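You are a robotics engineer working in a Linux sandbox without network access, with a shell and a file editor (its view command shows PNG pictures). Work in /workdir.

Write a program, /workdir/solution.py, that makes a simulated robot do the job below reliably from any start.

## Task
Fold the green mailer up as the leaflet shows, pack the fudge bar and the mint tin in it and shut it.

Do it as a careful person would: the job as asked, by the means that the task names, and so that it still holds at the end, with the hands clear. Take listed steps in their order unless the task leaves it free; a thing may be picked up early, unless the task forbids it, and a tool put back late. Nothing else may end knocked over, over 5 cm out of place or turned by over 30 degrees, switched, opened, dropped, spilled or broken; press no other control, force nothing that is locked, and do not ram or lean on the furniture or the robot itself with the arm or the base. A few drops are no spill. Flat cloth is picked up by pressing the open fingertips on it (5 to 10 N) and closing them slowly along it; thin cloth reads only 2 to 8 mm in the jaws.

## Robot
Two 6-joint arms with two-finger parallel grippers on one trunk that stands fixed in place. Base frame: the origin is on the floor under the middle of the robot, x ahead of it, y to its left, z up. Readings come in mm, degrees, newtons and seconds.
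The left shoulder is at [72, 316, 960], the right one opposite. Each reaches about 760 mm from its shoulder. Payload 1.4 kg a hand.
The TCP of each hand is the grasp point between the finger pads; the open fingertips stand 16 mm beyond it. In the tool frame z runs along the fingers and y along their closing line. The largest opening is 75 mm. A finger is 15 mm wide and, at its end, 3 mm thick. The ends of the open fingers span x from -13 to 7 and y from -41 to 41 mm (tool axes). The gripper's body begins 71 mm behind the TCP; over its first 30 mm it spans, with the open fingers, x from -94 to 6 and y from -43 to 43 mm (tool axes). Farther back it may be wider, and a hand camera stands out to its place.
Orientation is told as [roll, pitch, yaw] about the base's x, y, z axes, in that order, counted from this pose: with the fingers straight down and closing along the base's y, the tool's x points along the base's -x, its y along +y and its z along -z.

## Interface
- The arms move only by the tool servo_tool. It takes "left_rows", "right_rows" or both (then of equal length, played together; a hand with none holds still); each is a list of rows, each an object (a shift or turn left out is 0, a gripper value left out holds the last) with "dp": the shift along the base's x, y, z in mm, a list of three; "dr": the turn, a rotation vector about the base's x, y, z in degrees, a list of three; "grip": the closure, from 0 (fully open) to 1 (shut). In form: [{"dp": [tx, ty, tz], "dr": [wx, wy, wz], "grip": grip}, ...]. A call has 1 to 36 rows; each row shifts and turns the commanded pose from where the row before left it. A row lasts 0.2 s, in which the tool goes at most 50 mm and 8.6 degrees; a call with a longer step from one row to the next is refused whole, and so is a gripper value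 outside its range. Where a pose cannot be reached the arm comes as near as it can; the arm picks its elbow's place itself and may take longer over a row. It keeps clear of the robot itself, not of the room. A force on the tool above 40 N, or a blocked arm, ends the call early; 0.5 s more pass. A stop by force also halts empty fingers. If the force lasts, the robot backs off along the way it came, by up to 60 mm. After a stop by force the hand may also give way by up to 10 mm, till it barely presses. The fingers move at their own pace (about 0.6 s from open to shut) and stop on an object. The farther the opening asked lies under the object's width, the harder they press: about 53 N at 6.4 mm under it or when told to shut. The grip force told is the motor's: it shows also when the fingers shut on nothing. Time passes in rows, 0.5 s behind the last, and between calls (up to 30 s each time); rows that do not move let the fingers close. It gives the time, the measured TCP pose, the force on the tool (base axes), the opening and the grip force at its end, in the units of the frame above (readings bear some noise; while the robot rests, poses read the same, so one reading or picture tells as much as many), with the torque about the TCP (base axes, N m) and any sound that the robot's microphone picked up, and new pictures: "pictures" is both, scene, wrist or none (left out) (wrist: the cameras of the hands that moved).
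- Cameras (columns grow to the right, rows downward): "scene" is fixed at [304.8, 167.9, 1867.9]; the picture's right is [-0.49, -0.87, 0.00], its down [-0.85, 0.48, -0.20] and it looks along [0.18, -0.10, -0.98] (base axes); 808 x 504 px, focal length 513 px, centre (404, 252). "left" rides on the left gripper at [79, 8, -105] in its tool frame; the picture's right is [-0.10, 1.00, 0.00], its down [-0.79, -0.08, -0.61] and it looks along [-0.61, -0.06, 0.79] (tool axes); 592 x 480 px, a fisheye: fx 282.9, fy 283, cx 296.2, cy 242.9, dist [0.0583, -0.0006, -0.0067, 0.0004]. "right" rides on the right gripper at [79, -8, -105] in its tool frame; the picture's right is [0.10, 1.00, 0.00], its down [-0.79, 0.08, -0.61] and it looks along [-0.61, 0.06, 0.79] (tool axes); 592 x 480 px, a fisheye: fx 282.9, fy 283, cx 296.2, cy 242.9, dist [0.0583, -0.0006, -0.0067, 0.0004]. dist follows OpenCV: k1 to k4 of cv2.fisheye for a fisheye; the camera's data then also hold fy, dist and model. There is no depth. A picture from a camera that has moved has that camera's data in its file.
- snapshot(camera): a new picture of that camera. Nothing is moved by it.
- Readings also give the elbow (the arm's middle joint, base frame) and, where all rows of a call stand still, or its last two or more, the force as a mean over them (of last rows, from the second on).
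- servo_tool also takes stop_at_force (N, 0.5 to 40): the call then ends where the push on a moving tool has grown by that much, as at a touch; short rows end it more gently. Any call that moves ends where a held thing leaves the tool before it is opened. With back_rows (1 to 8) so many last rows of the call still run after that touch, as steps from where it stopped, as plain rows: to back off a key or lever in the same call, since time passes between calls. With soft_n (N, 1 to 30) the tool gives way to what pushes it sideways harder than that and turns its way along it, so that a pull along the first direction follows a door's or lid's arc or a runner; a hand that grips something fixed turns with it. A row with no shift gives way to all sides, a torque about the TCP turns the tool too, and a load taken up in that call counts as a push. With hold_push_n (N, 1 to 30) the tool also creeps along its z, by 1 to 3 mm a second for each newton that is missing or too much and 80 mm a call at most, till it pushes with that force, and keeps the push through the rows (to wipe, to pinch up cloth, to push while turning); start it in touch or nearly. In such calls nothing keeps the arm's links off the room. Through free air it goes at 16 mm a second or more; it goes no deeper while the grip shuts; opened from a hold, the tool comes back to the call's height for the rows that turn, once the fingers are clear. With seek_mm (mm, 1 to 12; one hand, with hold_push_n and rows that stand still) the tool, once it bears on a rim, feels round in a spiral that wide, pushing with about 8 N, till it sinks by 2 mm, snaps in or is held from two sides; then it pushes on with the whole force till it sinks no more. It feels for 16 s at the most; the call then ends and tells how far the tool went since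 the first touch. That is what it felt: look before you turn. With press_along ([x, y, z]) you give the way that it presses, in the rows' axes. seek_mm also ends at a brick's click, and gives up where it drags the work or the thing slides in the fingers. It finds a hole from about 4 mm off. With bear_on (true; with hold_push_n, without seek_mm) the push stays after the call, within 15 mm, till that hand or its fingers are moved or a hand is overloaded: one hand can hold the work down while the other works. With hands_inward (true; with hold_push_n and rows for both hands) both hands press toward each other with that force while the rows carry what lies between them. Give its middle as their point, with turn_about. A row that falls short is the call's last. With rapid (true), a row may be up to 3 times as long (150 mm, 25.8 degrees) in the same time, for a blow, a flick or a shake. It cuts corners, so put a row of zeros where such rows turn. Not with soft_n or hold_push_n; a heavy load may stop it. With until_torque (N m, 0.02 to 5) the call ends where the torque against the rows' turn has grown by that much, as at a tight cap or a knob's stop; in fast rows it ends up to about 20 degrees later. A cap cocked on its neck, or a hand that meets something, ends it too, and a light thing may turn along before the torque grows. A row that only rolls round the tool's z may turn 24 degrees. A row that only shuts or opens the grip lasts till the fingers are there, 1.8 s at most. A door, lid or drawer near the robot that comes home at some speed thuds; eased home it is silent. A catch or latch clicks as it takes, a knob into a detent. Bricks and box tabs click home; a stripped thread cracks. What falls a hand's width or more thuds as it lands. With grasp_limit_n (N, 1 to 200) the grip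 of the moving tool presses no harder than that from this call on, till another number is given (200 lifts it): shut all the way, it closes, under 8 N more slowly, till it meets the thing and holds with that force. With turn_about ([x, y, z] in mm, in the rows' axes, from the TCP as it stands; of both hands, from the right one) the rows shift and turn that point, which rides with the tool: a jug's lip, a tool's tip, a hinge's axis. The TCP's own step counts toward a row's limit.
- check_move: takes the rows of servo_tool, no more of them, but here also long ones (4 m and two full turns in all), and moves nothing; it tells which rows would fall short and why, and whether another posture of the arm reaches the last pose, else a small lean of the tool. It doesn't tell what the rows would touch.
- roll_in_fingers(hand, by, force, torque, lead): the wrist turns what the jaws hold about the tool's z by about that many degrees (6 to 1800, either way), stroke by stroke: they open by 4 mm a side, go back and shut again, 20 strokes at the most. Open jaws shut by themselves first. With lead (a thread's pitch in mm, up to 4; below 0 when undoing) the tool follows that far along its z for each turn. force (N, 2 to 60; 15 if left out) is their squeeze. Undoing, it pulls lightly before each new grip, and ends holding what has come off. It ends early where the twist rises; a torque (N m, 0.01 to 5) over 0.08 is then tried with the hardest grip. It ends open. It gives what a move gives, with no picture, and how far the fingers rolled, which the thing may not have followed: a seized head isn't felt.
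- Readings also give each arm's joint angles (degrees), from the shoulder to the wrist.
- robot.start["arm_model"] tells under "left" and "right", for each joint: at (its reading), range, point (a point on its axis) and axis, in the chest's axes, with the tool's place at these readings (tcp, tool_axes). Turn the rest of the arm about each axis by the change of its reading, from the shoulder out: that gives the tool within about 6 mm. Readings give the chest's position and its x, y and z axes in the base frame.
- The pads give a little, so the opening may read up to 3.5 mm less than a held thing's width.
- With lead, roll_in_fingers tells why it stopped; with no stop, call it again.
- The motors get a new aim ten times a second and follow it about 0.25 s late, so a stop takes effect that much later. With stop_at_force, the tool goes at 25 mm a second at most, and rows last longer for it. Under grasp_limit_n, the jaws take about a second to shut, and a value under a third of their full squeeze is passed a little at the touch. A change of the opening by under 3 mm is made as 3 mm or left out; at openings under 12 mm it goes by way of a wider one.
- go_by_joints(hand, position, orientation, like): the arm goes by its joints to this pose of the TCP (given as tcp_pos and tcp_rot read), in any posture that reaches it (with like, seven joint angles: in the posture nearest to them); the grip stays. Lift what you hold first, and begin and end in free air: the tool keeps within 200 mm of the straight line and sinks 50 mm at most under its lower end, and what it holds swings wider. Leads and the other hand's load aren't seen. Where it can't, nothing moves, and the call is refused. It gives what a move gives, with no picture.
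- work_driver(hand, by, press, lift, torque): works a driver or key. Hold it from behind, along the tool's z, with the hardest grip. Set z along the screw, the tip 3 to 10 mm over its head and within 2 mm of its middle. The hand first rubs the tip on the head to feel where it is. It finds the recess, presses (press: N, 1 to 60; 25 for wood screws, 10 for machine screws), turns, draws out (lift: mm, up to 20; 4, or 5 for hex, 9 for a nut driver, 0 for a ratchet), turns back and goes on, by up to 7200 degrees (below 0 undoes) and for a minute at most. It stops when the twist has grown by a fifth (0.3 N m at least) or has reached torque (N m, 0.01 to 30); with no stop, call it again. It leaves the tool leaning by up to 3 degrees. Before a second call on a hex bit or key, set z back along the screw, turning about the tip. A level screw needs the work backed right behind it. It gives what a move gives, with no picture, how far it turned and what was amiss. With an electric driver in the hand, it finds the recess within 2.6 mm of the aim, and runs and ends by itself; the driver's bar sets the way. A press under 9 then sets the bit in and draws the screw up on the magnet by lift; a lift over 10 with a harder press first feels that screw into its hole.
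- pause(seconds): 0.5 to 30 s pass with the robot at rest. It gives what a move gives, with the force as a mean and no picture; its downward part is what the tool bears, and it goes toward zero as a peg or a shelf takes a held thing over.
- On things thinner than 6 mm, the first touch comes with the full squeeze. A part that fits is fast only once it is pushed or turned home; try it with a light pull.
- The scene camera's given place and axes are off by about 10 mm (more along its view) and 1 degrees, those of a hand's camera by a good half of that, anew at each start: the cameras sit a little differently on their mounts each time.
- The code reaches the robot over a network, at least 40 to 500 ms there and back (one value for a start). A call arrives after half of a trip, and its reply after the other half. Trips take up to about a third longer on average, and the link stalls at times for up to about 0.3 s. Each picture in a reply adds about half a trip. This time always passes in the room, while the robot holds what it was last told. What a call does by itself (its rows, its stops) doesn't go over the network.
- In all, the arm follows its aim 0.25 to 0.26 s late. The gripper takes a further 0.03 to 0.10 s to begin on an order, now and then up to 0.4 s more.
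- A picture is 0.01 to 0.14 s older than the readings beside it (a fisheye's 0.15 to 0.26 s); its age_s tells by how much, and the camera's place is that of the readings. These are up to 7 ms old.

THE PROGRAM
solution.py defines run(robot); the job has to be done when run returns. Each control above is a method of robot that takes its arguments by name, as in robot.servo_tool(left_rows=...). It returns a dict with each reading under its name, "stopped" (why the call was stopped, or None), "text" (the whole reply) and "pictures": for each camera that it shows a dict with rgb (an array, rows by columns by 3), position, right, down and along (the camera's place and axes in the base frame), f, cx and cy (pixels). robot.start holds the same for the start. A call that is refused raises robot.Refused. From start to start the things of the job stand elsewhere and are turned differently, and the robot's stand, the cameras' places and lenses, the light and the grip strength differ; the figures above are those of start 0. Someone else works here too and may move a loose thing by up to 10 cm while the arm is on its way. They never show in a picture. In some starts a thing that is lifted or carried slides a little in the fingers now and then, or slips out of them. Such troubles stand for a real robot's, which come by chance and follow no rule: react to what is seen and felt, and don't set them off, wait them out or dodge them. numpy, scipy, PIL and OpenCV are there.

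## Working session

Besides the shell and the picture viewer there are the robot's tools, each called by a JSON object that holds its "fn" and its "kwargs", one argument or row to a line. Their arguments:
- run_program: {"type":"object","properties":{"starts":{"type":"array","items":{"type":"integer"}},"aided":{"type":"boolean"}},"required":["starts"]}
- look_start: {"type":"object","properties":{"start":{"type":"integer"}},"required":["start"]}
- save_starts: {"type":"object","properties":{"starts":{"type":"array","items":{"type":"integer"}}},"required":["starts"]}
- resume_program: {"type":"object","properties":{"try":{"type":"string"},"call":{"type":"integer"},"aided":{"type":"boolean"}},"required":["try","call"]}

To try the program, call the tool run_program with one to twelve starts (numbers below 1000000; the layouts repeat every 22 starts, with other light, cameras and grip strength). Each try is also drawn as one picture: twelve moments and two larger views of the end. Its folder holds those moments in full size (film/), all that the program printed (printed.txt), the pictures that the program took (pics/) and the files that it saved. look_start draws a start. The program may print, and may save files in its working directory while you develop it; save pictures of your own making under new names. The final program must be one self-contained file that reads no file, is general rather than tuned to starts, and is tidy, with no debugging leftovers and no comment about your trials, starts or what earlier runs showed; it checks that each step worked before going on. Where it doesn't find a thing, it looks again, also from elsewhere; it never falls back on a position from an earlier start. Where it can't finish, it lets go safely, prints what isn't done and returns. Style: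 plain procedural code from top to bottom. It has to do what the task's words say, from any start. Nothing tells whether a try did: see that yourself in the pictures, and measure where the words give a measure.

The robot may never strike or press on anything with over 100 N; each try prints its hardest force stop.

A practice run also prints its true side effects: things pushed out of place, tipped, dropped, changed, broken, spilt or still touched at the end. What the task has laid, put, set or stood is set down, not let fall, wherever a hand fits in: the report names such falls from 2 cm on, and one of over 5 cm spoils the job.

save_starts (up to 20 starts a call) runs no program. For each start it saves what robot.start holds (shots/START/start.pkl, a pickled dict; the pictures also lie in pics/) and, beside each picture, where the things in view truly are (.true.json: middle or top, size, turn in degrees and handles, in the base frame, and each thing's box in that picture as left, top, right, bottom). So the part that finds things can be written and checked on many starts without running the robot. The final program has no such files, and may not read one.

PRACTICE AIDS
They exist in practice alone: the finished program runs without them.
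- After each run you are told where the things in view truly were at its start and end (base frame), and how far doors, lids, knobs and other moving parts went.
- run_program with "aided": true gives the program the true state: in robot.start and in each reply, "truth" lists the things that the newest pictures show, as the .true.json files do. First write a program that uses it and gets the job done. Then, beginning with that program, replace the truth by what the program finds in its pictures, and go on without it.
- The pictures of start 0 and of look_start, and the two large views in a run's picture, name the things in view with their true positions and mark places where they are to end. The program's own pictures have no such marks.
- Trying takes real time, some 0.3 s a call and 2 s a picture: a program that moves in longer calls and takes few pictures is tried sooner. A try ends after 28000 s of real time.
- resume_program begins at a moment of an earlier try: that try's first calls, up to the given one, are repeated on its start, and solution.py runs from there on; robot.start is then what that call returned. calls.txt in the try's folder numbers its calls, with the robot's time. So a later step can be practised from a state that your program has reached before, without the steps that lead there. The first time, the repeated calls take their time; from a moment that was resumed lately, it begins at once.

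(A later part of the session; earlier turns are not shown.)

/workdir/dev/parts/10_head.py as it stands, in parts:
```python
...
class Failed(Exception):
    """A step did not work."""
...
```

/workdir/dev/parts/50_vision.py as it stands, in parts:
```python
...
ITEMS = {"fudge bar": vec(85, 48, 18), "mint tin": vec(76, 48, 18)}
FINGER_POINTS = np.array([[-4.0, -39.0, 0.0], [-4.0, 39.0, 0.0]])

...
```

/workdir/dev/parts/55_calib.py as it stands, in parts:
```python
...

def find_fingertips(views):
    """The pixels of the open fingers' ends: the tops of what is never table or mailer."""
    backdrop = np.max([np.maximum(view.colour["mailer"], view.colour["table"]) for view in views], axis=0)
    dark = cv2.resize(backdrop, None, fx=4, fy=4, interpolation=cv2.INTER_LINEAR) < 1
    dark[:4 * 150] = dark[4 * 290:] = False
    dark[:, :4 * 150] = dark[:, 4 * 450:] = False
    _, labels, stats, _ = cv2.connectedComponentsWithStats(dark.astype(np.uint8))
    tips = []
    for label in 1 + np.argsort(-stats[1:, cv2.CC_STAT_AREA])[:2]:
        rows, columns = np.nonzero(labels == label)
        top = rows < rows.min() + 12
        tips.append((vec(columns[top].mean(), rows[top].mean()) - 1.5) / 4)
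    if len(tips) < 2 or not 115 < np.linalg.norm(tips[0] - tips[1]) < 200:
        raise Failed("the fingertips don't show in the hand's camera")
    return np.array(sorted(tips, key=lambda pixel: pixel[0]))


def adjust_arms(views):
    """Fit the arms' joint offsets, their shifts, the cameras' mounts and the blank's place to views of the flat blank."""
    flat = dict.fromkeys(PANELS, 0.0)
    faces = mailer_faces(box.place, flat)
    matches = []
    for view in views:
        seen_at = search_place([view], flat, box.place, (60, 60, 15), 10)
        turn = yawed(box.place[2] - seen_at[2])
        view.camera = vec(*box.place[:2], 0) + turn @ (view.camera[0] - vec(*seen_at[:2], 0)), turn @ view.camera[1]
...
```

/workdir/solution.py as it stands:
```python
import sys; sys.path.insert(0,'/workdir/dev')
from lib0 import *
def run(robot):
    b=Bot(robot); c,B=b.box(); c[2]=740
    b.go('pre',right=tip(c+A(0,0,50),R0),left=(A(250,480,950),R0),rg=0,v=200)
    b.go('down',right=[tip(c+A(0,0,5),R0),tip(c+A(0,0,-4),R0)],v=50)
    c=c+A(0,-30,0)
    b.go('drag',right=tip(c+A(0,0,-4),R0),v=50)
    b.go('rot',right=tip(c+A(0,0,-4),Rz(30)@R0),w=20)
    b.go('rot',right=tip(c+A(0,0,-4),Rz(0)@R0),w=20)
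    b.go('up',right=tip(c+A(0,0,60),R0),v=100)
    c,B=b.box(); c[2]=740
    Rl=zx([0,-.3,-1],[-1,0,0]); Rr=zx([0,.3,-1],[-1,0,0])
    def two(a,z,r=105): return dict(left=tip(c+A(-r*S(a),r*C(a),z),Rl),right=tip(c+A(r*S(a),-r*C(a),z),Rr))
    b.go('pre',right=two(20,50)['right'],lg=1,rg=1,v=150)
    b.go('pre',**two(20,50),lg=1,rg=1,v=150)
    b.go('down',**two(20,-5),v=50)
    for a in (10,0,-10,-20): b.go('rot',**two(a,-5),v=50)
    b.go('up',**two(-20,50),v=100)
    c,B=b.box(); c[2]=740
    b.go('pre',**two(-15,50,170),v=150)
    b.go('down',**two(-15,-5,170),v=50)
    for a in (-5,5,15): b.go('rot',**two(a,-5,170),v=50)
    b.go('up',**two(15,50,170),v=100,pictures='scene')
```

```bash
cd /workdir; cat dev/sim.py; cat /tmp/t2.py; cat /tmp/t1.py | head -80; cat dev/mont.py
```

```text
"""own mujoco stand-in for the robot (no pictures)"""
import sys,os,json,pickle,types,glob; sys.path.insert(0,'/workdir/dev')
import numpy as np, mujoco, cv2
from scipy.spatial.transform import Rotation as Rot
def build(extra=()):
    M=types.ModuleType('main'); exec(compile(''.join(open(f).read() for f in sorted(glob.glob('/workdir/dev/parts/*.py'))),'main','exec'),M.__dict__); return M
f3=lambda v:' '.join('%.6g'%x for x in np.ravel(v))
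def quat(R): x,y,z,w=Rot.from_matrix(R).as_quat(); return f3([w,x,y,z])
KP=np.array([80,80,80,40,15,15.]); KD=np.array([5,5,5,1.5,.6,.4]); FR=np.array([.35,.45,.35,.08,.06,.04])
class Sim:
    class Refused(Exception): pass
    def __init__(s,M,n=10,place=None,folds=None,items=None,mu=1.,mucard=.8,k=1.,frac=.6,edge=200,seed=0):
        s.M=M; st=pickle.load(open(f'/workdir/shots/{n}/start.pkl','rb')); T={t['name']:t for t in json.load(open(f'/workdir/shots/{n}/pics/000_scene.true.json'))['things']}
        s.start=st; M.rig.robot=s; s.arm={h:M.load_arm(h) for h in M.HANDS}; s.frac=frac
        pl=lambda t:[*t['centre'][:2],t['yaw']]
        place=pl(T['green mailer']) if place is None else place
        items=items or {k_:pl(T[k_]) if k_ in T else [400,d,0] for k_,d in(('fudge bar',450),('mint tin',-450))}
        mesh=[];
        def mg(name,P,extra=''): mesh.append(f'<mesh name="{name}" vertex="{f3(np.array(P)/1e3)}"/>'); return f'<geom name="{name}" type="mesh" mesh="{name}" {extra}/>'
        def panel(nm):
            p=M.PANELS[nm]; o=p.outline; lo,hi=o.min(0),o.max(0); ar=cv2.contourArea(o[:,:2].astype(np.float32)); ex=f'mass="{ar*.5e-6}" friction="{mucard}" contype="1" conaffinity="1" rgba=".2 .6 .35 1"'
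            g=f'<geom name="{nm}" type="box" pos="{f3((lo+hi)/2e3)}" size="{f3((hi-lo)[:2]/2e3)} .0015" {ex}/>' if len(o)==4 else mg(nm,np.r_[o+[0,0,1.5],o-[0,0,1.5]],ex)
            if p.parent:
                L=np.ptp(o@p.axis); j=f'<joint name="{nm}" pos="{f3(p.pivot/1e3)}" axis="{f3(p.axis)}" range="0 140" stiffness="{k*L*.016e-3*57.3}" damping="{L*2e-5}" armature="2e-5" solreflimit=".004 1" solimplimit=".99 .999 .001"/>'
                hd=f'<body name="{nm}">'+j
            else: hd=f'<body name="{nm}" pos="{place[0]/1e3} {place[1]/1e3} 0" euler="0 0 {place[2]}"><freejoint name="floor"/>'
            return hd+g+''.join(panel(c) for c in M.PANELS if M.PANELS[c].parent==nm)+'</body>'
        def arm(h):
            a=s.arm[h]; x=''; ct='contype="2" conaffinity="1"'; tcp=a.tip-16*a.tool[:,2]; ms=[.5,1.4,1.,.4,.35,.6]
            for i in range(6):
                com=(a.points[i]+(a.points[i+1] if i<5 else tcp))/2e3
                x+=f'<body name="{h}{i}" gravcomp="1"><inertial pos="{f3(com)}" mass="{ms[i]}" diaginertia="{f3([ms[i]*.003]*3)}"/><joint name="{h}{i}" pos="{f3(a.points[i]/1e3)}" axis="{f3(a.axes[i])}" damping="{KD[i]}" armature="{.03 if i<3 else .003}" frictionloss="{FR[i]}" solimpfriction=".99 .999 .001"/>'
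                if i<5: x+=''.join(f'<geom name="{h[0]}link{i}_{j}" type="sphere" pos="{f3(c/1e3)}" size="{(r-8)/1e3}" {ct} rgba=".9 .9 .9 1"/>' for j,(c,l,r) in enumerate(zip(a.centres,a.links,a.radii)) if l==i)
            cy=-8*M.SIDE[h]; col=f'{ct} friction="{mu}" rgba="{".3 .3 .6" if h=="left" else ".6 .3 .3"} 1"'
            x+=f'<body name="{h}tool" gravcomp="1" pos="{f3(tcp/1e3)}" quat="{quat(a.tool)}"><inertial pos="-.04 0 -.08" mass=".1" diaginertia="1e-4 1e-4 1e-4"/>'
            x+=f'<geom name="{h[0]}plate" type="box" pos="-.047 0 -.071" size=".053 .048 .014" {col}/><geom name="{h[0]}motor" type="cylinder" pos="-.044 0 -.135" size=".031 .055" {col}/><geom name="{h[0]}mbox" type="box" pos="-.085 0 -.1" size=".016 .026 .016" {col}/>'
            x+=f'<geom name="{h[0]}bar" type="capsule" fromto="-.01 0 -.12 .075 {cy/1e3} -.12" size=".009" {col}/><geom name="{h[0]}cam" type="sphere" pos=".087 {cy/1e3} -.116" size=".018" {col}/>'
            for g in(-1,1):
                sec=[(16,-5,3,3),(0,-18,5,3),(-22,-40,12,4),(-35,-60,17,4),(-47,-94,21,8),(-57,-94,25,12)]; P=lambda z,x0,t,t2:[(6,0,z),(6,g*t,z),(x0,0,z),(x0,g*t2,z)]
                x+=f'<body name="{h}f{g}" gravcomp="1"><inertial pos="0 0 -.03" mass=".05" diaginertia="2e-5 2e-5 2e-5"/><joint name="{h}f{g}" type="slide" axis="0 {g} 0" range="0 .0375" damping="60" armature=".5"/>'
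                x+=''.join(mg(f'{h[0]}f{g:+d}_{j}',P(*sec[j])+P(*sec[j+1]),col+' condim="4"') for j in range(5))+'</body>'
            return x+'</body>'*7
        body=panel('floor')+arm('left')+arm('right')
        for nm,L in(('fudge bar',85),('mint tin',76)): p=items[nm]; body+=f'<body name="{nm}" pos="{p[0]/1e3} {p[1]/1e3} {.009+(p[3]/1e3 if len(p)>3 else 0)}" euler="0 0 {p[2]}"><freejoint name="{nm}"/><geom name="{nm}" type="box" size="{L/2e3} .024 .009" mass=".05" contype="1" conaffinity="1" rgba="{".8 .1 .1" if L>80 else "1 1 1"} 1"/></body>'
        eq=''.join(f'<joint joint1="{h}f1" joint2="{h}f-1" solref=".004 1" solimp=".99 .999 .001"/>' for h in M.HANDS)
        ex=''.join(f'<exclude body1="{h} outer" body2="{h} inner"/><exclude body1="floor" body2="{h} inner"/>' for h in M.HANDS)
        act=''.join(''.join(f'<position joint="{h}{i}" kp="{KP[i]}"/>' for i in range(6))+f'<position joint="{h}f1" kp="16000" forcerange="-90 90"/>' for h in M.HANDS)
        s.m=m=mujoco.MjModel.from_xml_string(f'<mujoco><option timestep=".002" cone="elliptic" impratio="10" integrator="implicitfast"><flag multiccd="enable"/></option><default><geom solref=".004 1" solimp=".98 .999 .0005"/></default><asset>{"".join(mesh)}</asset><worldbody><geom name="table" type="box" pos="{edge/1e3+.35} 0 -.02" size=".35 .7 .02" friction="{mu}" rgba=".85 .7 .45 1"/>{body}</worldbody><equality>{eq}</equality><contact>{ex}</contact><actuator>{act}</actuator></mujoco>')
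        s.d=d=mujoco.MjData(m); s.names=[n_ for n_ in M.PANELS if n_!='floor']; s.adr=np.array([m.joint(n_).qposadr[0] for n_ in s.names]); s.jid=np.array([m.joint(n_).id for n_ in s.names])
        s.ja={h:m.joint(h+'0').qposadr[0] for h in M.HANDS}; s.cmd={h:s.arm[h].zero.copy() for h in M.HANDS}; s.open={h:75. for h in M.HANDS}; s.gc=dict(s.open); s.lock=set(); s.t=0
        for i,h in enumerate(M.HANDS): d.qpos[s.ja[h]+6:s.ja[h]+8]=.0375; d.ctrl[7*i+6]=.0375
        for n_,a in (folds or {}).items(): i=s.adr[s.names.index(n_)]; d.qpos[i]=m.qpos_spring[i]=np.radians(a)
        s.peak=np.zeros(len(s.names)); s.touch={}; s.frames=[]; s.sound=''; s.film=None; s.step(s.cmd,s.cmd,.4); s.start=dict(st,**s.reply())
    def step(s,a,b,T):
        m,d,M=s.m,s.d,s.M; n=round(T/.02)
        for j in range(n):
            for i,h in enumerate(M.HANDS):
                d.ctrl[7*i:7*i+6]=np.radians(a[h]+(b[h]-a[h])*(j+1)/n-s.arm[h].zero)
                s.gc[h]+=np.clip((s.open[h] if s.open[h]>0 else -8)-s.gc[h],-2.5,2.5); d.ctrl[7*i+6]=s.gc[h]/2e3
            mujoco.mj_step(m,d,10); q=np.degrees(d.qpos[s.adr]); r=np.degrees(m.qpos_spring[s.adr])
            r=np.maximum(r,(s.frac-.03)*(q-11)); r+=np.maximum(0,s.frac*q-r)*.02/4*(q>20); r=np.minimum(r,q+22)
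            for h in M.HANDS:
                i=[s.names.index(f'{h} {x}') for x in('outer','top','inner')]
                if h not in s.lock and q[i[0]]>80:
                    R=d.body('floor').xmat.reshape(3,3); bi=d.body(h+' inner'); e=R.T@(bi.xpos+bi.xmat.reshape(3,3)@[M.SIDE[h]*.225,0,.0015]-d.body('floor').xpos)*1e3
                    if abs(e[0])>85 and e[2]<8: s.lock.add(h); s.sound+=' sound: a click'; m.jnt_stiffness[s.jid[i]]=3
                if h in s.lock: r[i]=90
            m.qpos_spring[s.adr]=np.radians(r); s.peak=np.maximum(s.peak,q)
            if j%2==0:
                f=np.zeros(6)
                for ci,(g1,g2) in enumerate(d.contact.geom):
                    if (m.geom_contype[g1]==2)!=(m.geom_contype[g2]==2):
                        if m.geom_contype[g2]==2: g1,g2=g2,g1
                        mujoco.mj_contactForce(m,d,ci,f); key=m.geom(g1).name+'>'+short(m.geom(g2).name); s.touch[key]=max(s.touch.get(key,0),f[0])
        s.t+=T
    def q(s,h): return s.arm[h].zero+np.degrees(s.d.qpos[s.ja[h]:s.ja[h]+6])
    def servo_tool(s,left_rows=None,right_rows=None,grasp_limit_n=None,**k):
        M=s.M; rows={h:r for h,r in (('left',left_rows),('right',right_rows)) if r}; s.sound=''; s.guard=99
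        for h in rows:
            if grasp_limit_n: s.m.actuator_forcerange[7*M.HANDS.index(h)+6]=[-2*min(45,grasp_limit_n),90]
        for i in range(len(next(iter(rows.values())))):
            old=dict(s.cmd)
            for h,R in rows.items():
                row=R[i]; assert np.linalg.norm(row['dp'])<=50 and np.linalg.norm(row['dr'])<=8.6,row
                p,Q=M.model_pose(s.arm[h],s.cmd[h]); Q2=M.rotation(row['dr'])@Q
                s.cmd[h]=M.solve_joints(s.arm[h],(p+row['dp']+16*(Q2[:,2]-Q[:,2]),Q2),s.cmd[h]) if np.abs(row['dp']+row['dr']).max()>1e-6 else s.cmd[h]
                if s.cmd[h] is None: s.cmd[h]=old[h]; s.sound+=' LIMIT'
                if 'grip' in row: s.open[h]=75*(1-row['grip'])
            s.step(old,s.cmd,.2)
            for h in rows: s.guard=min(s.guard,M.self_clearance(h,s.cmd[h],s.open[h],s.cmd[M.OTHER[h]]))
            if s.film and s.film[0]<=s.t<=s.film[1] and round(s.t/.2)%s.film[2]==0: s.shot()
        s.step(s.cmd,s.cmd,.6); return s.reply()
    def pause(s,seconds): s.step(s.cmd,s.cmd,seconds); return s.reply()
    def snapshot(s,camera): return s.reply()
    def place(s,nm='floor'):
        b=s.d.body(nm); R=b.xmat.reshape(3,3); return np.array([*b.xpos[:2]*1e3,np.degrees(np.arctan2(R[1,0],R[0,0]))]),b.xpos[2]*1e3,np.degrees(np.arccos(min(1,R[2,2])))
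    def folds(s): return dict(zip(s.names,np.degrees(s.d.qpos[s.adr])))
    def reply(s):
        r={'stopped':None,'text':s.sound,'pictures':{},'t':s.t}
        for h in s.M.HANDS:
            q=s.q(h); r[h+'_joint angles']=np.insert(q,2,0); r[h+'_width']=s.d.qpos[s.ja[h]+6]*2e3; r[h+'_wrist_force']=np.zeros(3)
        return r
    def shot(s,views=None,W=330,H=260):
        m,d=s.m,s.d; (x,y,yaw),_,_=s.place(); out=[]
        for (az,el,dist,*c) in views or s.views:
            Y=s.M.yawed(yaw); c=np.array([x,y,0])+Y@(c or [0,0,60]); f=-Y@s.M.yawed(az)@[np.cos(np.radians(el)),0,np.sin(np.radians(el))]; r=np.cross(f,[0,0,1]); r/=np.linalg.norm(r); dn=np.cross(f,r)
            u,v=np.meshgrid(np.arange(W)-W/2,np.arange(H)-H/2); V=f+(u[...,None]*r+v[...,None]*dn)/(W*1.5); V/=np.linalg.norm(V,axis=-1,keepdims=True)
            gid=np.zeros(W*H,np.int32); dd=np.zeros(W*H); nn=np.zeros(W*H*3); mujoco.mj_multiRay(m,d,(c-f*dist)/1e3,V.ravel(),None,1,-1,gid,dd,nn,W*H,3.)
            L=np.array([.3,.5,.81]); im=m.geom_rgba[gid,:3]*(.62+.38*nn.reshape(-1,3)@L)[:,None]; im[gid<0]=.85; im=im.reshape(H,W,3); g=m.geom_bodyid[gid].reshape(H,W)
            im[1:,1:][(g[1:,1:]!=g[:-1,1:])|(g[1:,1:]!=g[1:,:-1])]*=.4; im=(im[...,::-1]*255).astype(np.uint8).copy(); cv2.putText(im,'%.1f'%s.t,(3,14),0,.45,(0,0,0)); out.append(im)
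        s.frames+=out
    views=[(-60,25,620)]
    def save(s,fn='/tmp/s.png',cols=4):
        F=s.frames+[s.frames[0]*0]*(-len(s.frames)%cols); cv2.imwrite(fn,np.vstack([np.hstack(F[i:i+cols]) for i in range(0,len(F),cols)]))
def short(n): return {'floor':'floor','table':'table','front':'F','back':'B','lid':'L','tuck':'T'}.get(n) or ''.join(w[0] for w in n.split())
def setup(M,S,noise=0,verbose=True,seed=0,shots=False):
    """wire the program to the stand-in: truth instead of vision, log after each call"""
    rng=np.random.default_rng(seed); M.rig.robot=S; M.rig.reply=S.start; M.rig.arms={h:M.load_arm(h) for h in M.HANDS}; M.rig.fixtures=np.zeros((0,3)); M.rig.items={}
    for a in M.rig.arms.values(): a.shift=rng.normal(0,noise,3)*[1,1,.7]
    def locate(*a,**k):
        M.box.place=S.place()[0]; M.box.folds=S.folds()
    M.locate=locate; locate(); play=M.play
    def logged(tracks,**k):
        S.touch={}; S.peak*=0; before=S.folds(); r=play(tracks,**k); fr=sys._getframe(1)
        while fr.f_code.co_name in('move','travel','set_opening','rest'): fr=fr.f_back
        p,z,tl=S.place(); F=S.folds()
        if verbose: print('%.0f %s:%d'%(S.t,fr.f_code.co_name,fr.f_lineno),*['%s e%s w%.0f'%(h[0],','.join('%.0f'%x for x in (M.pose_now(h)[0]-M.aimed_pose(h)[0])@M.yawed(p[2])),M.width_now(h)) for h in tracks],'box%.0f,%.0f,%.0f'%tuple(p)+('/z%.0f,t%.0f'%(z,tl) if tl>1 or z>1 else ''),
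            *[f'{short(n)}={F[n]:.0f}'+(f'^{pk:.0f}' if pk>max(F[n],before[n])+3 else '') for n,pk in zip(S.names,S.peak) if abs(F[n]-before[n])>1.5 or pk>before[n]+4],'|',*[f'{k_}:{v:.0f}' for k_,v in S.touch.items() if v>.3],S.sound,'GUARD%.0f'%S.guard if S.guard<4 else '')
        if shots: S.shot()
        return r
    M.play=logged
import sys,time; sys.path.insert(0,'/workdir/dev')
from sim import *
np.set_printoptions(precision=1,suppress=True,linewidth=200)
M=build(); globals().update({k:v for k,v in M.__dict__.items() if k[0]!='_'})
for n in (10,12,19):
    st=pickle.load(open(f'/workdir/runs/015_start{n}/start.pkl','rb')); get_ready(types.SimpleNamespace(start=st)); t0=time.time()
    V=[make_view(c,st['pictures'][c]) for c in('scene','left','right')]
    box.place=search_place(V,box.folds,vec(420,50,0),(220,380,180),20); print(box.place,[(t['centre'],t['yaw']) for t in st['truth'] if t['name']=='green mailer'],time.time()-t0)
    views=[]
    for fn in sorted(glob.glob(f'/workdir/runs/015_start{n}/snap*t.pkl')):
        r,pic,_=pickle.load(open(fn,'rb')); rig.reply=r; h=fn.split('_')[-1][:-4]
        if r[h+'_width']>70: views.append(make_view(h,pic))
    views=adjust_arms(views); print(len(views),box.place,time.time()-t0)
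    for h,a in rig.arms.items():
        faces=mailer_faces(box.place,box.folds); e=np.concatenate([edge_errors(v,faces,find_edges(v,faces,'mailer',4)) for v in views if v.name==h])
        tips=find_fingertips([v for v in views if v.name==h])
        print(h,a.offsets,a.shift,a.camera[0]-a.mount[0],rotvec(a.mount[1].T@a.camera[1]),'px %.2f bias %.2f'%(np.median(np.abs(e)),np.median(e)),tips.ravel(),(project(types.SimpleNamespace(lens=[v for v in views if v.name==h][0].lens,camera=a.camera),FINGER_POINTS)-tips).ravel())
    v=views[1]; im=(np.clip(np.dstack([v.colour['table']>1,v.colour['mailer']>1,v.colour['table']>1]),0,1)*150+v.brightness[...,None]*70).clip(0,255)*(.5+.5*v.clear[...,None]); cv2.imwrite(f'/tmp/v{n}.png',im)
import sys,time; sys.path.insert(0,'/workdir/dev')
from sim import *
M=build(); M.item_points=lambda n,p:np.zeros((0,3))
S=Sim(M,19); setup(M,S,shots=True); globals().update({k:v for k,v in M.__dict__.items() if k[0]!='_'})
t0=time.time(); H=box.place[2]+90
travel('left',(on_box(-50,0,50),tool_axes(H,-31)),0)
move('left',[(on_box(-50,0,-22),tool_axes(H,-31))],50); locate()
def F(u,z,t=12,y=-37.5): R=tool_axes(H,t); return on_box(u,0,z)-R[:,1]*y,R
travel('right',F(245,50),75)
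move('right',[F(240,-3)],50); move('right',[F(208,-3)],40)
move('right',[F(208,12),F(203,28,20),F(190,48,30),F(170,62,40),F(150,65,50)],100)
move('right',[F(190,35,50),F(250,15,50)],80)
move('right',[(*F(230,8,55,0),0)]); move('right',[F(185,5,55,0),F(178,18,55,0),F(165,30,55,0)],60)
for a in (30,60,90,120,140): move('right',[F(93+50*cos(a),50*sin(a)+2,55,0)],60)
print(time.time()-t0,S.t); S.frames=S.frames[2:]; S.save()
import sys
from PIL import Image
# mont.py out cols scale files...   (file may end with :l,t,r,b)
out,cols,sc=sys.argv[1],int(sys.argv[2]),float(sys.argv[3])
ims=[]
for f in sys.argv[4:]:
    f,*c=f.split(':'); im=Image.open(f).convert('RGB')
    if c: im=im.crop(tuple(map(int,c[0].split(','))))
    ims.append(im.resize((int(im.width*sc),int(im.height*sc)),Image.LANCZOS))
W=max(i.width for i in ims);H=max(i.height for i in ims)
o=Image.new('RGB',(W*cols,H*((len(ims)+cols-1)//cols)))
for j,im in enumerate(ims): o.paste(im,((j%cols)*W,(j//cols)*H))
o.save(out)
```

View /workdir/start0/pics/000_scene.png

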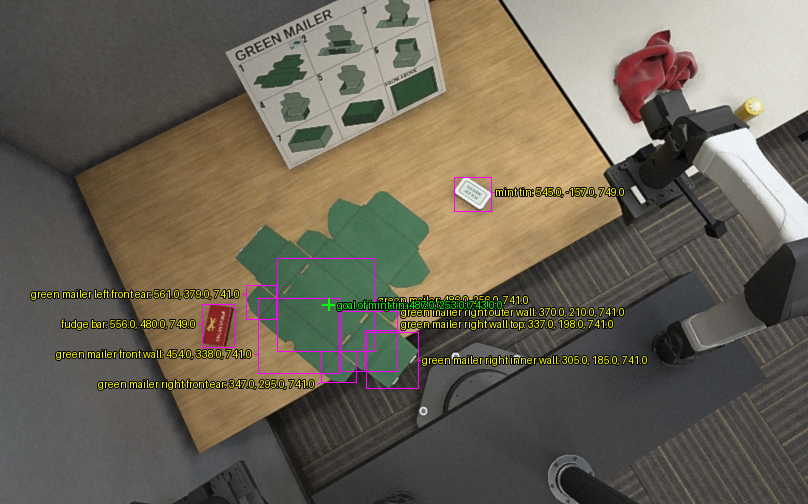

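```bash
cd /workdir; cat > /tmp/t3.py <<'E'
import sys,time; sys.path.insert(0,'/workdir/dev')
from sim import *
out=[]
for n in (10,12,19):
  row=[]
  for hh in ('left','right'):
    ims=[]
    for fn in sorted(glob.glob(f'/workdir/runs/015_start{n}/snap*{hh}.pkl')):
        r,pic,_=pickle.load(open(fn,'rb'))
        if r[hh+'_width']>70: ims.append(pic['rgb'])
    ims=np.array(ims).astype(float); print(n,hh,len(ims),pic['f'],pic['cx'],pic['cy'],pic['dist'])
    row.append(cv2.resize(ims.mean(0)[170:330,170:430].astype(np.uint8),None,fx=2.2,fy=2.2))
  out.append(np.hstack(row))
cv2.imwrite('/tmp/a.png',np.vstack(out)[...,::-1])
E
python3 /tmp/t3.py; ls runs/015_start10 | head -50; python3 dev/mont.py /tmp/b.png 2 1 start0/pics/000_left.png start0/pics/000_right.png
```

```text
10 left 8 282.9 296.2 242.9 [ 0.0583 -0.0006 -0.0067  0.0004]
10 right 8 282.9 296.2 242.9 [ 0.0583 -0.0006 -0.0067  0.0004]
12 left 8 282.9 296.2 242.9 [ 0.0583 -0.0006 -0.0067  0.0004]
12 right 8 282.9 296.2 242.9 [ 0.0583 -0.0006 -0.0067  0.0004]
19 left 8 282.9 296.2 242.9 [ 0.0583 -0.0006 -0.0067  0.0004]
19 right 8 282.9 296.2 242.9 [ 0.0583 -0.0006 -0.0067  0.0004]
calls.txt
film
film.png
log.txt
pics
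printed.txt
snap01_left.pkl
snap02_left.pkl
snap03_left.pkl
snap04_left.pkl
snap05_left.pkl
snap06_left.pkl
snap07_left.pkl
snap08_left.pkl
snap09_left.pkl
snap10_left.pkl
snap11_left.pkl
snap12_left.pkl
snap13_left.pkl
snap14_left.pkl
snap15_right.pkl
snap16_right.pkl
snap17_right.pkl
snap18_right.pkl
snap19_right.pkl
snap20_right.pkl
snap21_right.pkl
snap22_right.pkl
snap23_right.pkl
snap24_right.pkl
snap25_right.pkl
snap26_right.pkl
snap27_right.pkl
snap28_right.pkl
snap29_scene.pkl
solution.py
start.pkl
```

View /tmp/a.png

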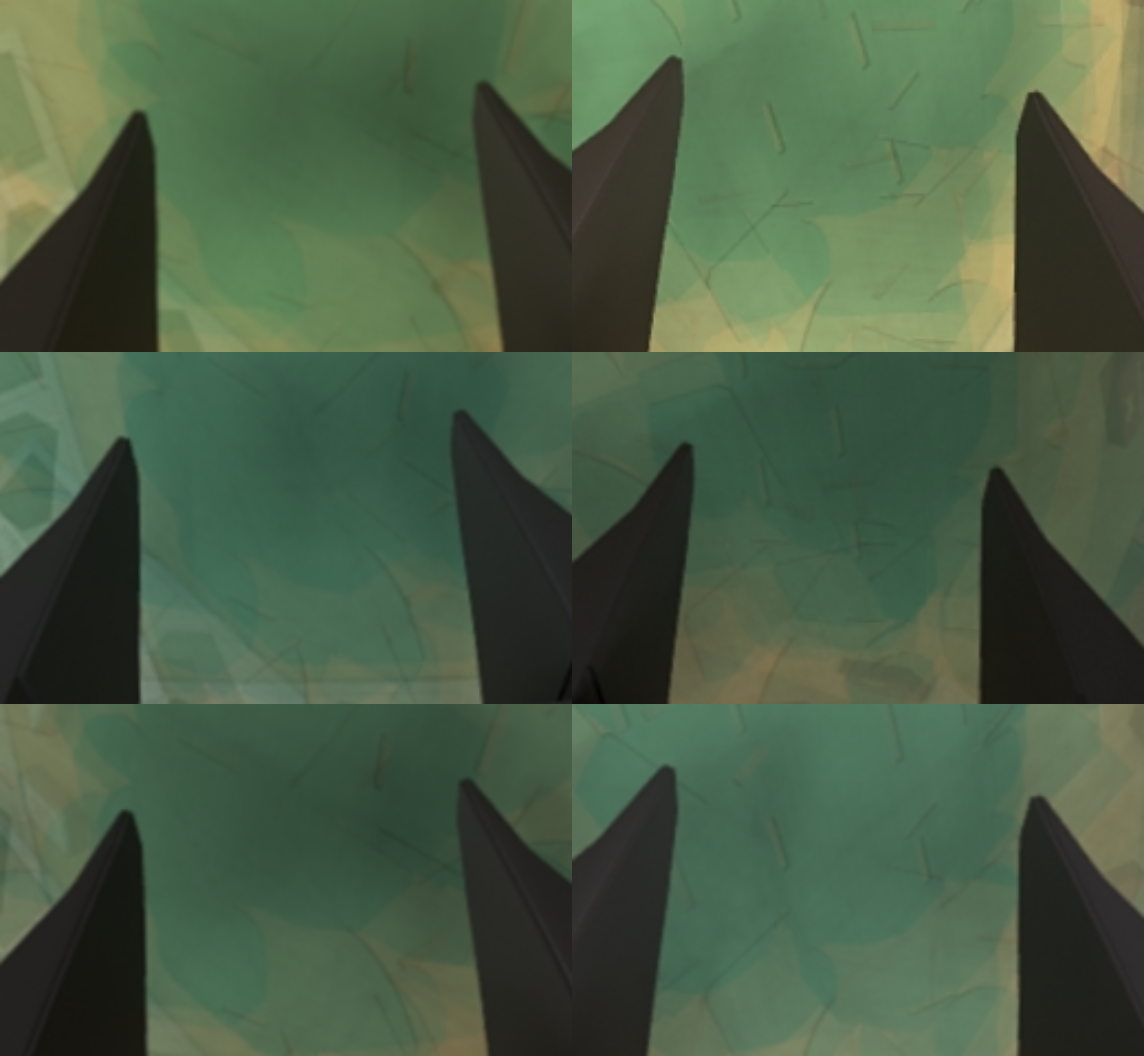

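View /tmp/b.png

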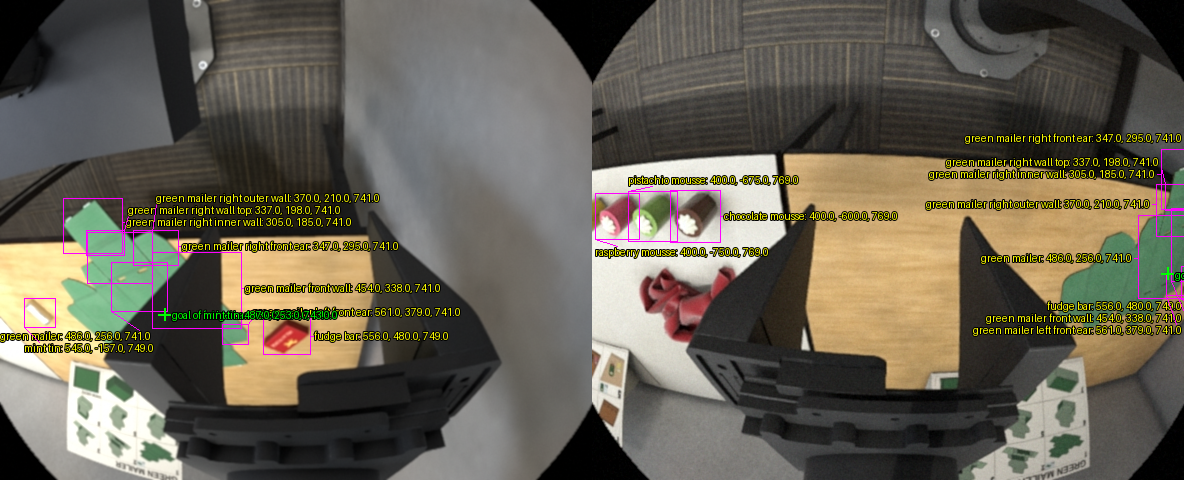

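```bash
cd /workdir; python3 - <<'E'
import re
p='dev/parts/55_calib.py'; s=open(p).read()
a=s.index('def find_fingertips'); b=s.index('def adjust_arms')
s=s[:a]+'''def find_fingertips(views):
    """The pixels of the open fingers' ends: the tops of what is dark in all of a hand's views."""
    backdrop = np.mean([view.brightness for view in views], axis=0)
    tips = []
    for left in (185, 320):
        window = cv2.resize(backdrop[165:265, left:left + 100], None, fx=4, fy=4, interpolation=cv2.INTER_CUBIC)
        dark = window < 0.5 * (np.percentile(window, 3) + np.percentile(window[:120], 20))
        _, labels, stats, _ = cv2.connectedComponentsWithStats(dark.astype(np.uint8))
        rows, columns = np.nonzero(labels == 1 + stats[1:, cv2.CC_STAT_AREA].argmax())
        top = rows < rows.min() + 8
        tips.append((vec(columns[top].mean(), rows[top].mean()) - 1.5) / 4 + (left, 165))
    if not 130 < np.linalg.norm(tips[0] - tips[1]) < 190:
        raise Failed("the fingertips don't show in the hand's camera")
    return np.array(tips)


'''+s[b:]
open(p,'w').write(s)
p='dev/parts/50_vision.py'; s=open(p).read()
s=s.replace('[[-4.0, -39.0, 0.0], [-4.0, 39.0, 0.0]]','[[5.0, -39.0, 0.0], [5.0, 39.0, 0.0]]')
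open(p,'w').write(s)
E
time python3 /tmp/t2.py; cat runs/015_start10/solution.py | head -70
```

```text
[380.  50. -80.] [([370.0, 43.0, 741.0], -87.0)] 2.377958297729492
15 [363.2  48.1 -86.5] 5.433229446411133
left [-0.2 -0.4 -0.1  2.9  0.9 -4.7] [ 1.8 -0.6 -2.7] [-1.2 -5.8  1.6] [ 0.3 -0.7  0.2] px 0.64 bias -0.07 [232.6 221.5 389.3 207.5] [ 0.7 -0.4 -0.9  0.4]
right [-0.1 -0.1  0.6  0.8 -1.   2.3] [0.6 0.9 0.8] [-10.1   0.6   3.9] [ 0.7  0.3 -1. ] px 0.49 bias -0.06 [215.7 196.2 380.  212.5] [-0.1 -1.8 -2.8 -1.2]
[440. 130. -90.] [([454.0, 126.0, 741.0], -92.0)] 1.8685863018035889
15 [456.3 123.8 -91.5] 4.9969096183776855
left [-0.4  0.3 -0.4 -0.5 -1.2  0.2] [-1.8  0.8  1.5] [-3.9 -2.2 -4. ] [ 0.  -0.5 -0. ] px 0.61 bias -0.08 [225.5 209.9 379.1 197. ] [ 1.2 -0.3 -1.   0.1]
right [-0.3  0.2 -0.2 -0.3 -0.1 -2.1] [-0.5  0.1 -2.2] [ 11.7   1.6 -12.9] [-0.5  0.1 -0.1] px 0.56 bias -0.05 [221.2 212.1 362.5 223.1] [ 1.8 -2.1 -3.3 -1.7]
[340. -10. -90.] [([354.0, -18.0, 741.0], -86.0)] 1.7894282341003418
16 [337.6 -18.5 -86.3] 4.794447183609009
left [ 0.2 -0.   0.7  2.3  0.6  1.7] [-2.6  3.   1.1] [-0.3 -2.7  0.3] [-0.1 -0.6  0.4] px 0.83 bias -0.00 [226.8 219.4 381.7 204.5] [ 1.3  0.1 -0.2  1.2]
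right [ 0.1 -0.4  1.1  3.4  0.9 -1.5] [ 3.  -1.6  1. ] [-9.7  2.  10.5] [ 0.  -0.2 -0.7] px 0.84 bias -0.00 [212.4 198.8 381.3 212.9] [-0.1  0.6 -0.9  2.8]
import sys; sys.path.insert(0,'/workdir/dev')
from lib0 import *
from shape import clear
def run(robot):
    b=Bot(robot); b.strict=False; c,B=b.box(); c[2]=740
    K={h:Kin(robot.start,h) for h in HANDS}; rng=np.random.default_rng(1)
    Q=lambda h:np.array(b.r[h+'_joint angles'])[[0,1,3,4,5,6]]
    pickle.dump(robot.start,open('start.pkl','wb'))
    park={'left':(A(200,480,980),R0),'right':(A(200,-480,980),R0)}
    b.go('park',v=200,**park)
    for h in HANDS:
        o='left' if h=='right' else 'right'; sg=1 if h=='left' else -1; n=0
        for it in range(400):
            tilt=rng.choice([0,15,30,45,55]); az=rng.uniform(-20,110)
            z=A(S(tilt)*S(az),-sg*S(tilt)*C(az),-C(tilt)); ya=rng.uniform(-100,100)
            R=zx(z,A(-C(ya),-S(ya),0)); p=c+A(rng.uniform(-70,70),sg*rng.uniform(-40,170),rng.uniform(70,130))
            cam=p+R@A(79,0,-105); al=R@A(-.61,0,.79)
            if al[2]>-.45: continue
            hit=cam+al*(740-cam[2])/al[2]
            if np.linalg.norm(hit-c-B@A(0,40,0))>110: continue
            ok=True; p0,Ra=b.cmd[h]; q=Q(h)
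            for s in (.25,.5,.75,1):
                q,e,m=K[h].ik(p0+(p-p0)*s,rv(torv(R@Ra.T)*s)@Ra,q)
                bo,ar=clear(K,{h:q,o:Q(o)},{h:75,o:75})
                if e>1 or m<4 or bo[0]<8 or ar[0]<10: ok=False; break
            if not ok or min((p+R@A(x,y,zz))[2] for x in(-100,96) for y in(-50,50) for zz in (-50,-120))<775: continue
            b.go('p',v=200,w=42,**{h:[(p,R)]*3},**{h[0]+'g':[0,0,1,.5][n%4]}); b.snap(h); n+=1
            if n>=14: break
        b.go('park',v=200,w=42,**{h:park[h]})
    b.snap('scene')[ WARN:0@6.162] global loadsave.cpp:1063 imwrite_ Unsupported depth image for selected encoder is fallbacked to CV_8U.

real	0m16.467s
user	0m18.015s
sys	0m0.690s
```

```bash
cd /workdir; cat dev/lib0.py | head -90; head -12 runs/016_start19/calls.txt; tail -5 runs/016_start19/log.txt; python3 - <<'E'
import pickle
st=pickle.load(open('/workdir/runs/015_start10/start.pkl','rb'))
for t in st['truth']: print(t)
print(st.keys())
E
```

```text
import numpy as np, time, pickle, cv2
from scipy.spatial.transform import Rotation as Rot
np.set_printoptions(precision=1,suppress=True,linewidth=200)
R0=np.diag([-1.,1.,-1.])
A=lambda *v: np.array(v,float)
def unit(v): v=np.asarray(v,float); return v/np.linalg.norm(v)
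def rpy2R(r): return Rot.from_euler('xyz',r,degrees=True).as_matrix()@R0
def R2rpy(R): return Rot.from_matrix(R@R0.T).as_euler('xyz',degrees=True)
def rv(v): return Rot.from_rotvec(np.asarray(v,float),degrees=True).as_matrix()
def torv(R): return Rot.from_matrix(R).as_rotvec(degrees=True)
def Rz(a): return rv([0,0,a])
def zx(z,x):
    z=unit(z); x=unit(np.asarray(x,float)-z*(z@x)); return np.c_[x,np.cross(z,x),z]
class Kin:
    def __init__(s,start,hand):
        m=start['arm_model'][hand]; s.idx=[0,1,3,4,5,6]
        c=np.array(start['chest position'])
        s.at=np.array(m['at'])[s.idx]; s.rng=np.array(m['range'])[s.idx]
        s.pt=np.array(m['point'])[s.idx]+c; s.ax=np.array([unit(a) for a in np.array(m['axis'])[s.idx]])
        s.p0=np.array(m['tcp'])+c; s.R0=Rot.from_matrix(np.array(m['tool_axes']).T).as_matrix()
    def fk(s,q,full=False):
        R=np.eye(3); t=np.zeros(3); P=[];Ax=[]
        for i in range(6):
            P.append(R@s.pt[i]+t); Ax.append(R@s.ax[i])
            Q=cv2.Rodrigues(s.ax[i]*np.radians(q[i]-s.at[i]))[0]
            t=R@(s.pt[i]-Q@s.pt[i])+t; R=R@Q
        return (R@s.p0+t,R@s.R0,np.array(P),np.array(Ax)) if full else (R@s.p0+t,R@s.R0)
    def ik(s,p,R,q=None,n=60):
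        q=s.at.copy() if q is None else np.array(q,float)
        for i in range(n):
            pp,RR,P,Ax=s.fk(q,True)
            e=np.r_[p-pp,150*cv2.Rodrigues(R@RR.T)[0].ravel()]
            if np.abs(e).max()<.05: break
            J=np.r_[np.cross(Ax,pp-P).T,150*Ax.T]
            d=np.degrees(np.linalg.solve(J.T@J+20*np.eye(6),J.T@e))
            q=q+d*min(1,20/np.abs(d).max())
        return q,np.abs(e).max(),np.minimum(q-s.rng[:,0],s.rng[:,1]-q).min()
fm=lambda v:','.join('%.0f'%x for x in v)
HANDS=('left','right')
class Oor(Exception): pass
S=lambda a:np.sin(np.radians(a)); C=lambda a:np.cos(np.radians(a))
tip=lambda p,R,y=0: (p-R@A(0,y,16),R)
class Bot:
    def __init__(s,robot,cmd=None):
        s.robot=robot; s.r=robot.start; s.log=open('log.txt','a'); s.n=0; s.k=0
        s.cmd=cmd or {h:s.meas(h) for h in HANDS}
        s.truth={}; s.note(s.r)
    def note(s,r):
        s.r=r
        for t in r.get('truth') or []: s.truth[t['name'].replace('green mailer ','')]=t
    def P(s,*a): print(*a,file=s.log,flush=True)
    def meas(s,h): return np.array(s.r[h+'_tcp_pos']),rpy2R(s.r[h+'_tcp_rot'])
    def force(s,h): return np.array(s.r[h+'_wrist_force'])
    def angles(s):
        T=s.r.get('truth') or []
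        return ' '.join(['box%.0f,%.0f,%.0f,%.0f%s'%(*t['centre'],t['yaw'],'/%.0f'%t['tilt'] if t['tilt'] else '') for t in T if t['name']=='green mailer']+sorted(''.join(w[0] for w in t['name'].split()[2:])+'=%.0f'%t['now'] for t in T if 'now' in t and abs(t['now'])>.4))
    def box(s):
        t=s.truth['green mailer']; return np.array(t['centre'],float),Rz(t['yaw'])
    def go(s,tag='',v=100,w=35,lg=None,rg=None,left=None,right=None,**kw):
        """left/right: list of (p,R) waypoints; v mm/s; w deg/s"""
        paths={h:(P if isinstance(P,list) else [P]) for h,P in (('left',left),('right',right)) if P is not None}
        grips={'left':lg,'right':rg}
        rows={h:[] for h in paths}; poses={h:[] for h in paths}; cur={h:s.cmd[h] for h in paths}
        for i in range(max(len(P) for P in paths.values())):
            tg={h:P[min(i,len(P)-1)] for h,P in paths.items()}
            tg={h:(np.array(t[0],float),cur[h][1] if t[1] is None else t[1]) for h,t in tg.items()}
            d={h:(tg[h][0]-cur[h][0],torv(tg[h][1]@cur[h][1].T)) for h in paths}
            n=max(1,*[int(np.ceil(max(np.linalg.norm(a)/min(v*.2,49),np.linalg.norm(b)/min(w*.2,8.5))-1e-6)) for a,b in d.values()])
            for h in paths:
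                for j in range(n):
                    row={'dp':(d[h][0]/n).tolist(),'dr':(d[h][1]/n).tolist()}
                    if grips[h] is not None: row['grip']=grips[h]
                    rows[h].append(row); poses[h].append((cur[h][0]+d[h][0]*(j+1)/n,rv(d[h][1]*(j+1)/n)@cur[h][1]))
            cur=tg
        N=len(next(iter(rows.values()))); pics=kw.pop('pictures',None)
        for a in range(0,N,36):
            k=dict(kw)
            if pics and a+36>=N: k['pictures']=pics
            r=s.robot.servo_tool(**{h+'_rows':rows[h][a:a+36] for h in paths},**k); s.note(r); s.n+=1
            for h in paths: s.cmd[h]=poses[h][min(a+36,N)-1]
            if r['stopped']:
                for h in paths:
                    m=s.meas(h)[0]; s.cmd[h]=min(poses[h][a:a+36],key=lambda q:np.linalg.norm(q[0]-m))
                    s.cmd[h]=(m,s.cmd[h][1])
                break
        s.P(s.n,tag,*[f"{h[0]}:{fm(s.meas(h)[0])} e{fm(s.meas(h)[0]-s.cmd[h][0])} F{fm(s.force(h))}" for h in paths],s.angles(),(r['stopped'] or '')[:70],*[l.replace('hand out of reach, approached as far as the arm can','OOR')[:110] for l in r['text'].split('\n') if 'sound' in l or 'short' in l or 'heard' in l])
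        if 'out of reach' in r['text'] and s.strict: raise Oor()
        return r
    strict=True
    def check(s,**paths):
1 3.1 s servo_tool
2 5.8 s servo_tool
3 8.5 s servo_tool
4 10.6 s servo_tool
5 12.2 s servo_tool
6 14.8 s servo_tool
7 17.5 s servo_tool
8 19.2 s servo_tool
9 21.4 s servo_tool
10 22.8 s servo_tool
11 24.4 s servo_tool
12 25.9 s servo_tool
11 rev r:365,-143,832 e-2,-0,-4 F-1,0,0 box358,-24,741,-86 riw=27 row=52 rwt=7 
12 rev r:370,-183,807 e1,-0,1 F0,0,2 box358,-24,741,-86 riw=26 row=25 rwt=6 
13 rev r:371,-198,778 e1,0,2 F0,0,2 box358,-24,741,-86 riw=25 row=4 rwt=6 
14 rev r:371,-198,760 e1,-1,4 F-0,-0,4 box358,-24,741,-86 riw=9 
15 off r:361,-86,904 e-1,-3,-2 F-1,-1,-0 box358,-24,741,-86 riw=23 row=20 rwt=5 
{'name': 'green mailer', 'centre': [370.0, 43.0, 741.0], 'size': [186.0, 113.0, 3.0], 'yaw': -87.0, 'tilt': 0, 'foot_top_z': [740.0, 743.0]}
{'name': 'fudge bar', 'centre': [411.0, 405.0, 749.0], 'size': [85.0, 48.0, 18.0], 'yaw': 73.0, 'tilt': 0, 'foot_top_z': [740.0, 758.0]}
{'name': 'green mailer inside', 'top': [374.0, 44.0, 743.0], 'size': [142.0, 86.0], 'yaw': -87.0}
{'name': 'mint tin', 'centre': [389.0, -255.0, 749.0], 'size': [76.0, 48.0, 18.0], 'yaw': -39.0, 'tilt': 0, 'foot_top_z': [740.0, 758.0]}
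{'name': 'green mailer right front ear', 'centre': [290.0, -76.0, 741.0], 'handles': [[295.0, -95.0, 741.0]], 'moves': 'turns', 'axis': [-1.0, -0.05, 0.0], 'pivot': [287.0, -51.0, 741.0], 'now': -0.0, 'shut_open': [90.0, 0.0]}
{'name': 'green mailer front wall', 'centre': [283.0, 39.0, 741.0], 'moves': 'turns', 'axis': [-0.05, 1.0, 0.0], 'pivot': [314.0, 40.0, 741.0], 'now': 0.0, 'shut_open': [90.0, 0.0]}
{'name': 'green mailer right outer wall', 'centre': [377.0, -81.0, 741.0], 'moves': 'turns', 'axis': [-1.0, -0.05, 0.0], 'pivot': [375.0, -50.0, 741.0], 'now': -0.0, 'shut_open': [90.0, 0.0]}
{'name': 'green mailer right wall top', 'centre': [379.0, -116.0, 741.0], 'moves': 'turns', 'axis': [-1.0, -0.05, 0.0], 'pivot': [379.0, -113.0, 741.0], 'now': 0.0, 'shut_open': [90.0, 0.0]}
{'name': 'green mailer right inner wall', 'centre': [381.0, -150.0, 741.0], 'handles': [[382.0, -174.0, 741.0]], 'moves': 'turns', 'axis': [-1.0, -0.05, 0.0], 'pivot': [379.0, -119.0, 741.0], 'now': 0.0, 'shut_open': [90.0, 0.0]}
{'name': 'green mailer right back ear', 'centre': [463.0, -67.0, 741.0], 'handles': [[460.0, -86.0, 741.0]], 'moves': 'turns', 'axis': [-1.0, -0.05, 0.0], 'pivot': [464.0, -42.0, 741.0], 'now': 0.0, 'shut_open': [90.0, 0.0]}
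{'name': 'green mailer left front ear', 'centre': [278.0, 154.0, 741.0], 'handles': [[281.0, 173.0, 741.0]], 'moves': 'turns', 'axis': [1.0, 0.05, 0.0], 'pivot': [277.0, 129.0, 741.0], 'now': -0.0, 'shut_open': [90.0, 0.0]}
{'name': 'green mailer left inner wall', 'centre': [360.0, 237.0, 741.0], 'handles': [[359.0, 261.0, 741.0]], 'moves': 'turns', 'axis': [1.0, 0.05, 0.0], 'pivot': [362.0, 206.0, 741.0], 'now': 0.0, 'shut_open': [90.0, 0.0]}
{'name': 'green mailer back wall', 'centre': [459.0, 48.0, 741.0], 'moves': 'turns', 'axis': [0.05, -1.0, 0.0], 'pivot': [427.0, 46.0, 741.0], 'now': -0.0, 'shut_open': [90.0, 0.0]}
{'name': 'green mailer left outer wall', 'centre': [364.0, 168.0, 741.0], 'moves': 'turns', 'axis': [1.0, 0.05, 0.0], 'pivot': [366.0, 137.0, 741.0], 'now': -0.0, 'shut_open': [90.0, 0.0]}
{'name': 'green mailer left wall top', 'centre': [362.0, 203.0, 741.0], 'moves': 'turns', 'axis': [1.0, 0.05, 0.0], 'pivot': [362.0, 200.0, 741.0], 'now': 0.0, 'shut_open': [90.0, 0.0]}
{'name': 'green mailer right lid wing', 'centre': [551.0, -53.0, 741.0], 'handles': [[563.0, -75.0, 741.0]], 'moves': 'turns', 'axis': [-1.0, -0.05, 0.0], 'pivot': [547.0, -29.0, 741.0], 'now': 0.0, 'shut_open': [90.0, 0.0]}
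dict_keys(['stopped', 'text', 't', 'left_tcp_pos', 'left_tcp_rot', 'left_wrist_force', 'left_moment', 'left_width', 'left_finger_force', 'left_joint angles', 'left_elbow', 'right_tcp_pos', 'right_tcp_rot', 'right_wrist_force', 'right_moment', 'right_width', 'right_finger_force', 'right_joint angles', 'right_elbow', 'chest position', 'chest axes', 'truth', 'pictures', 'arm_model'])
```

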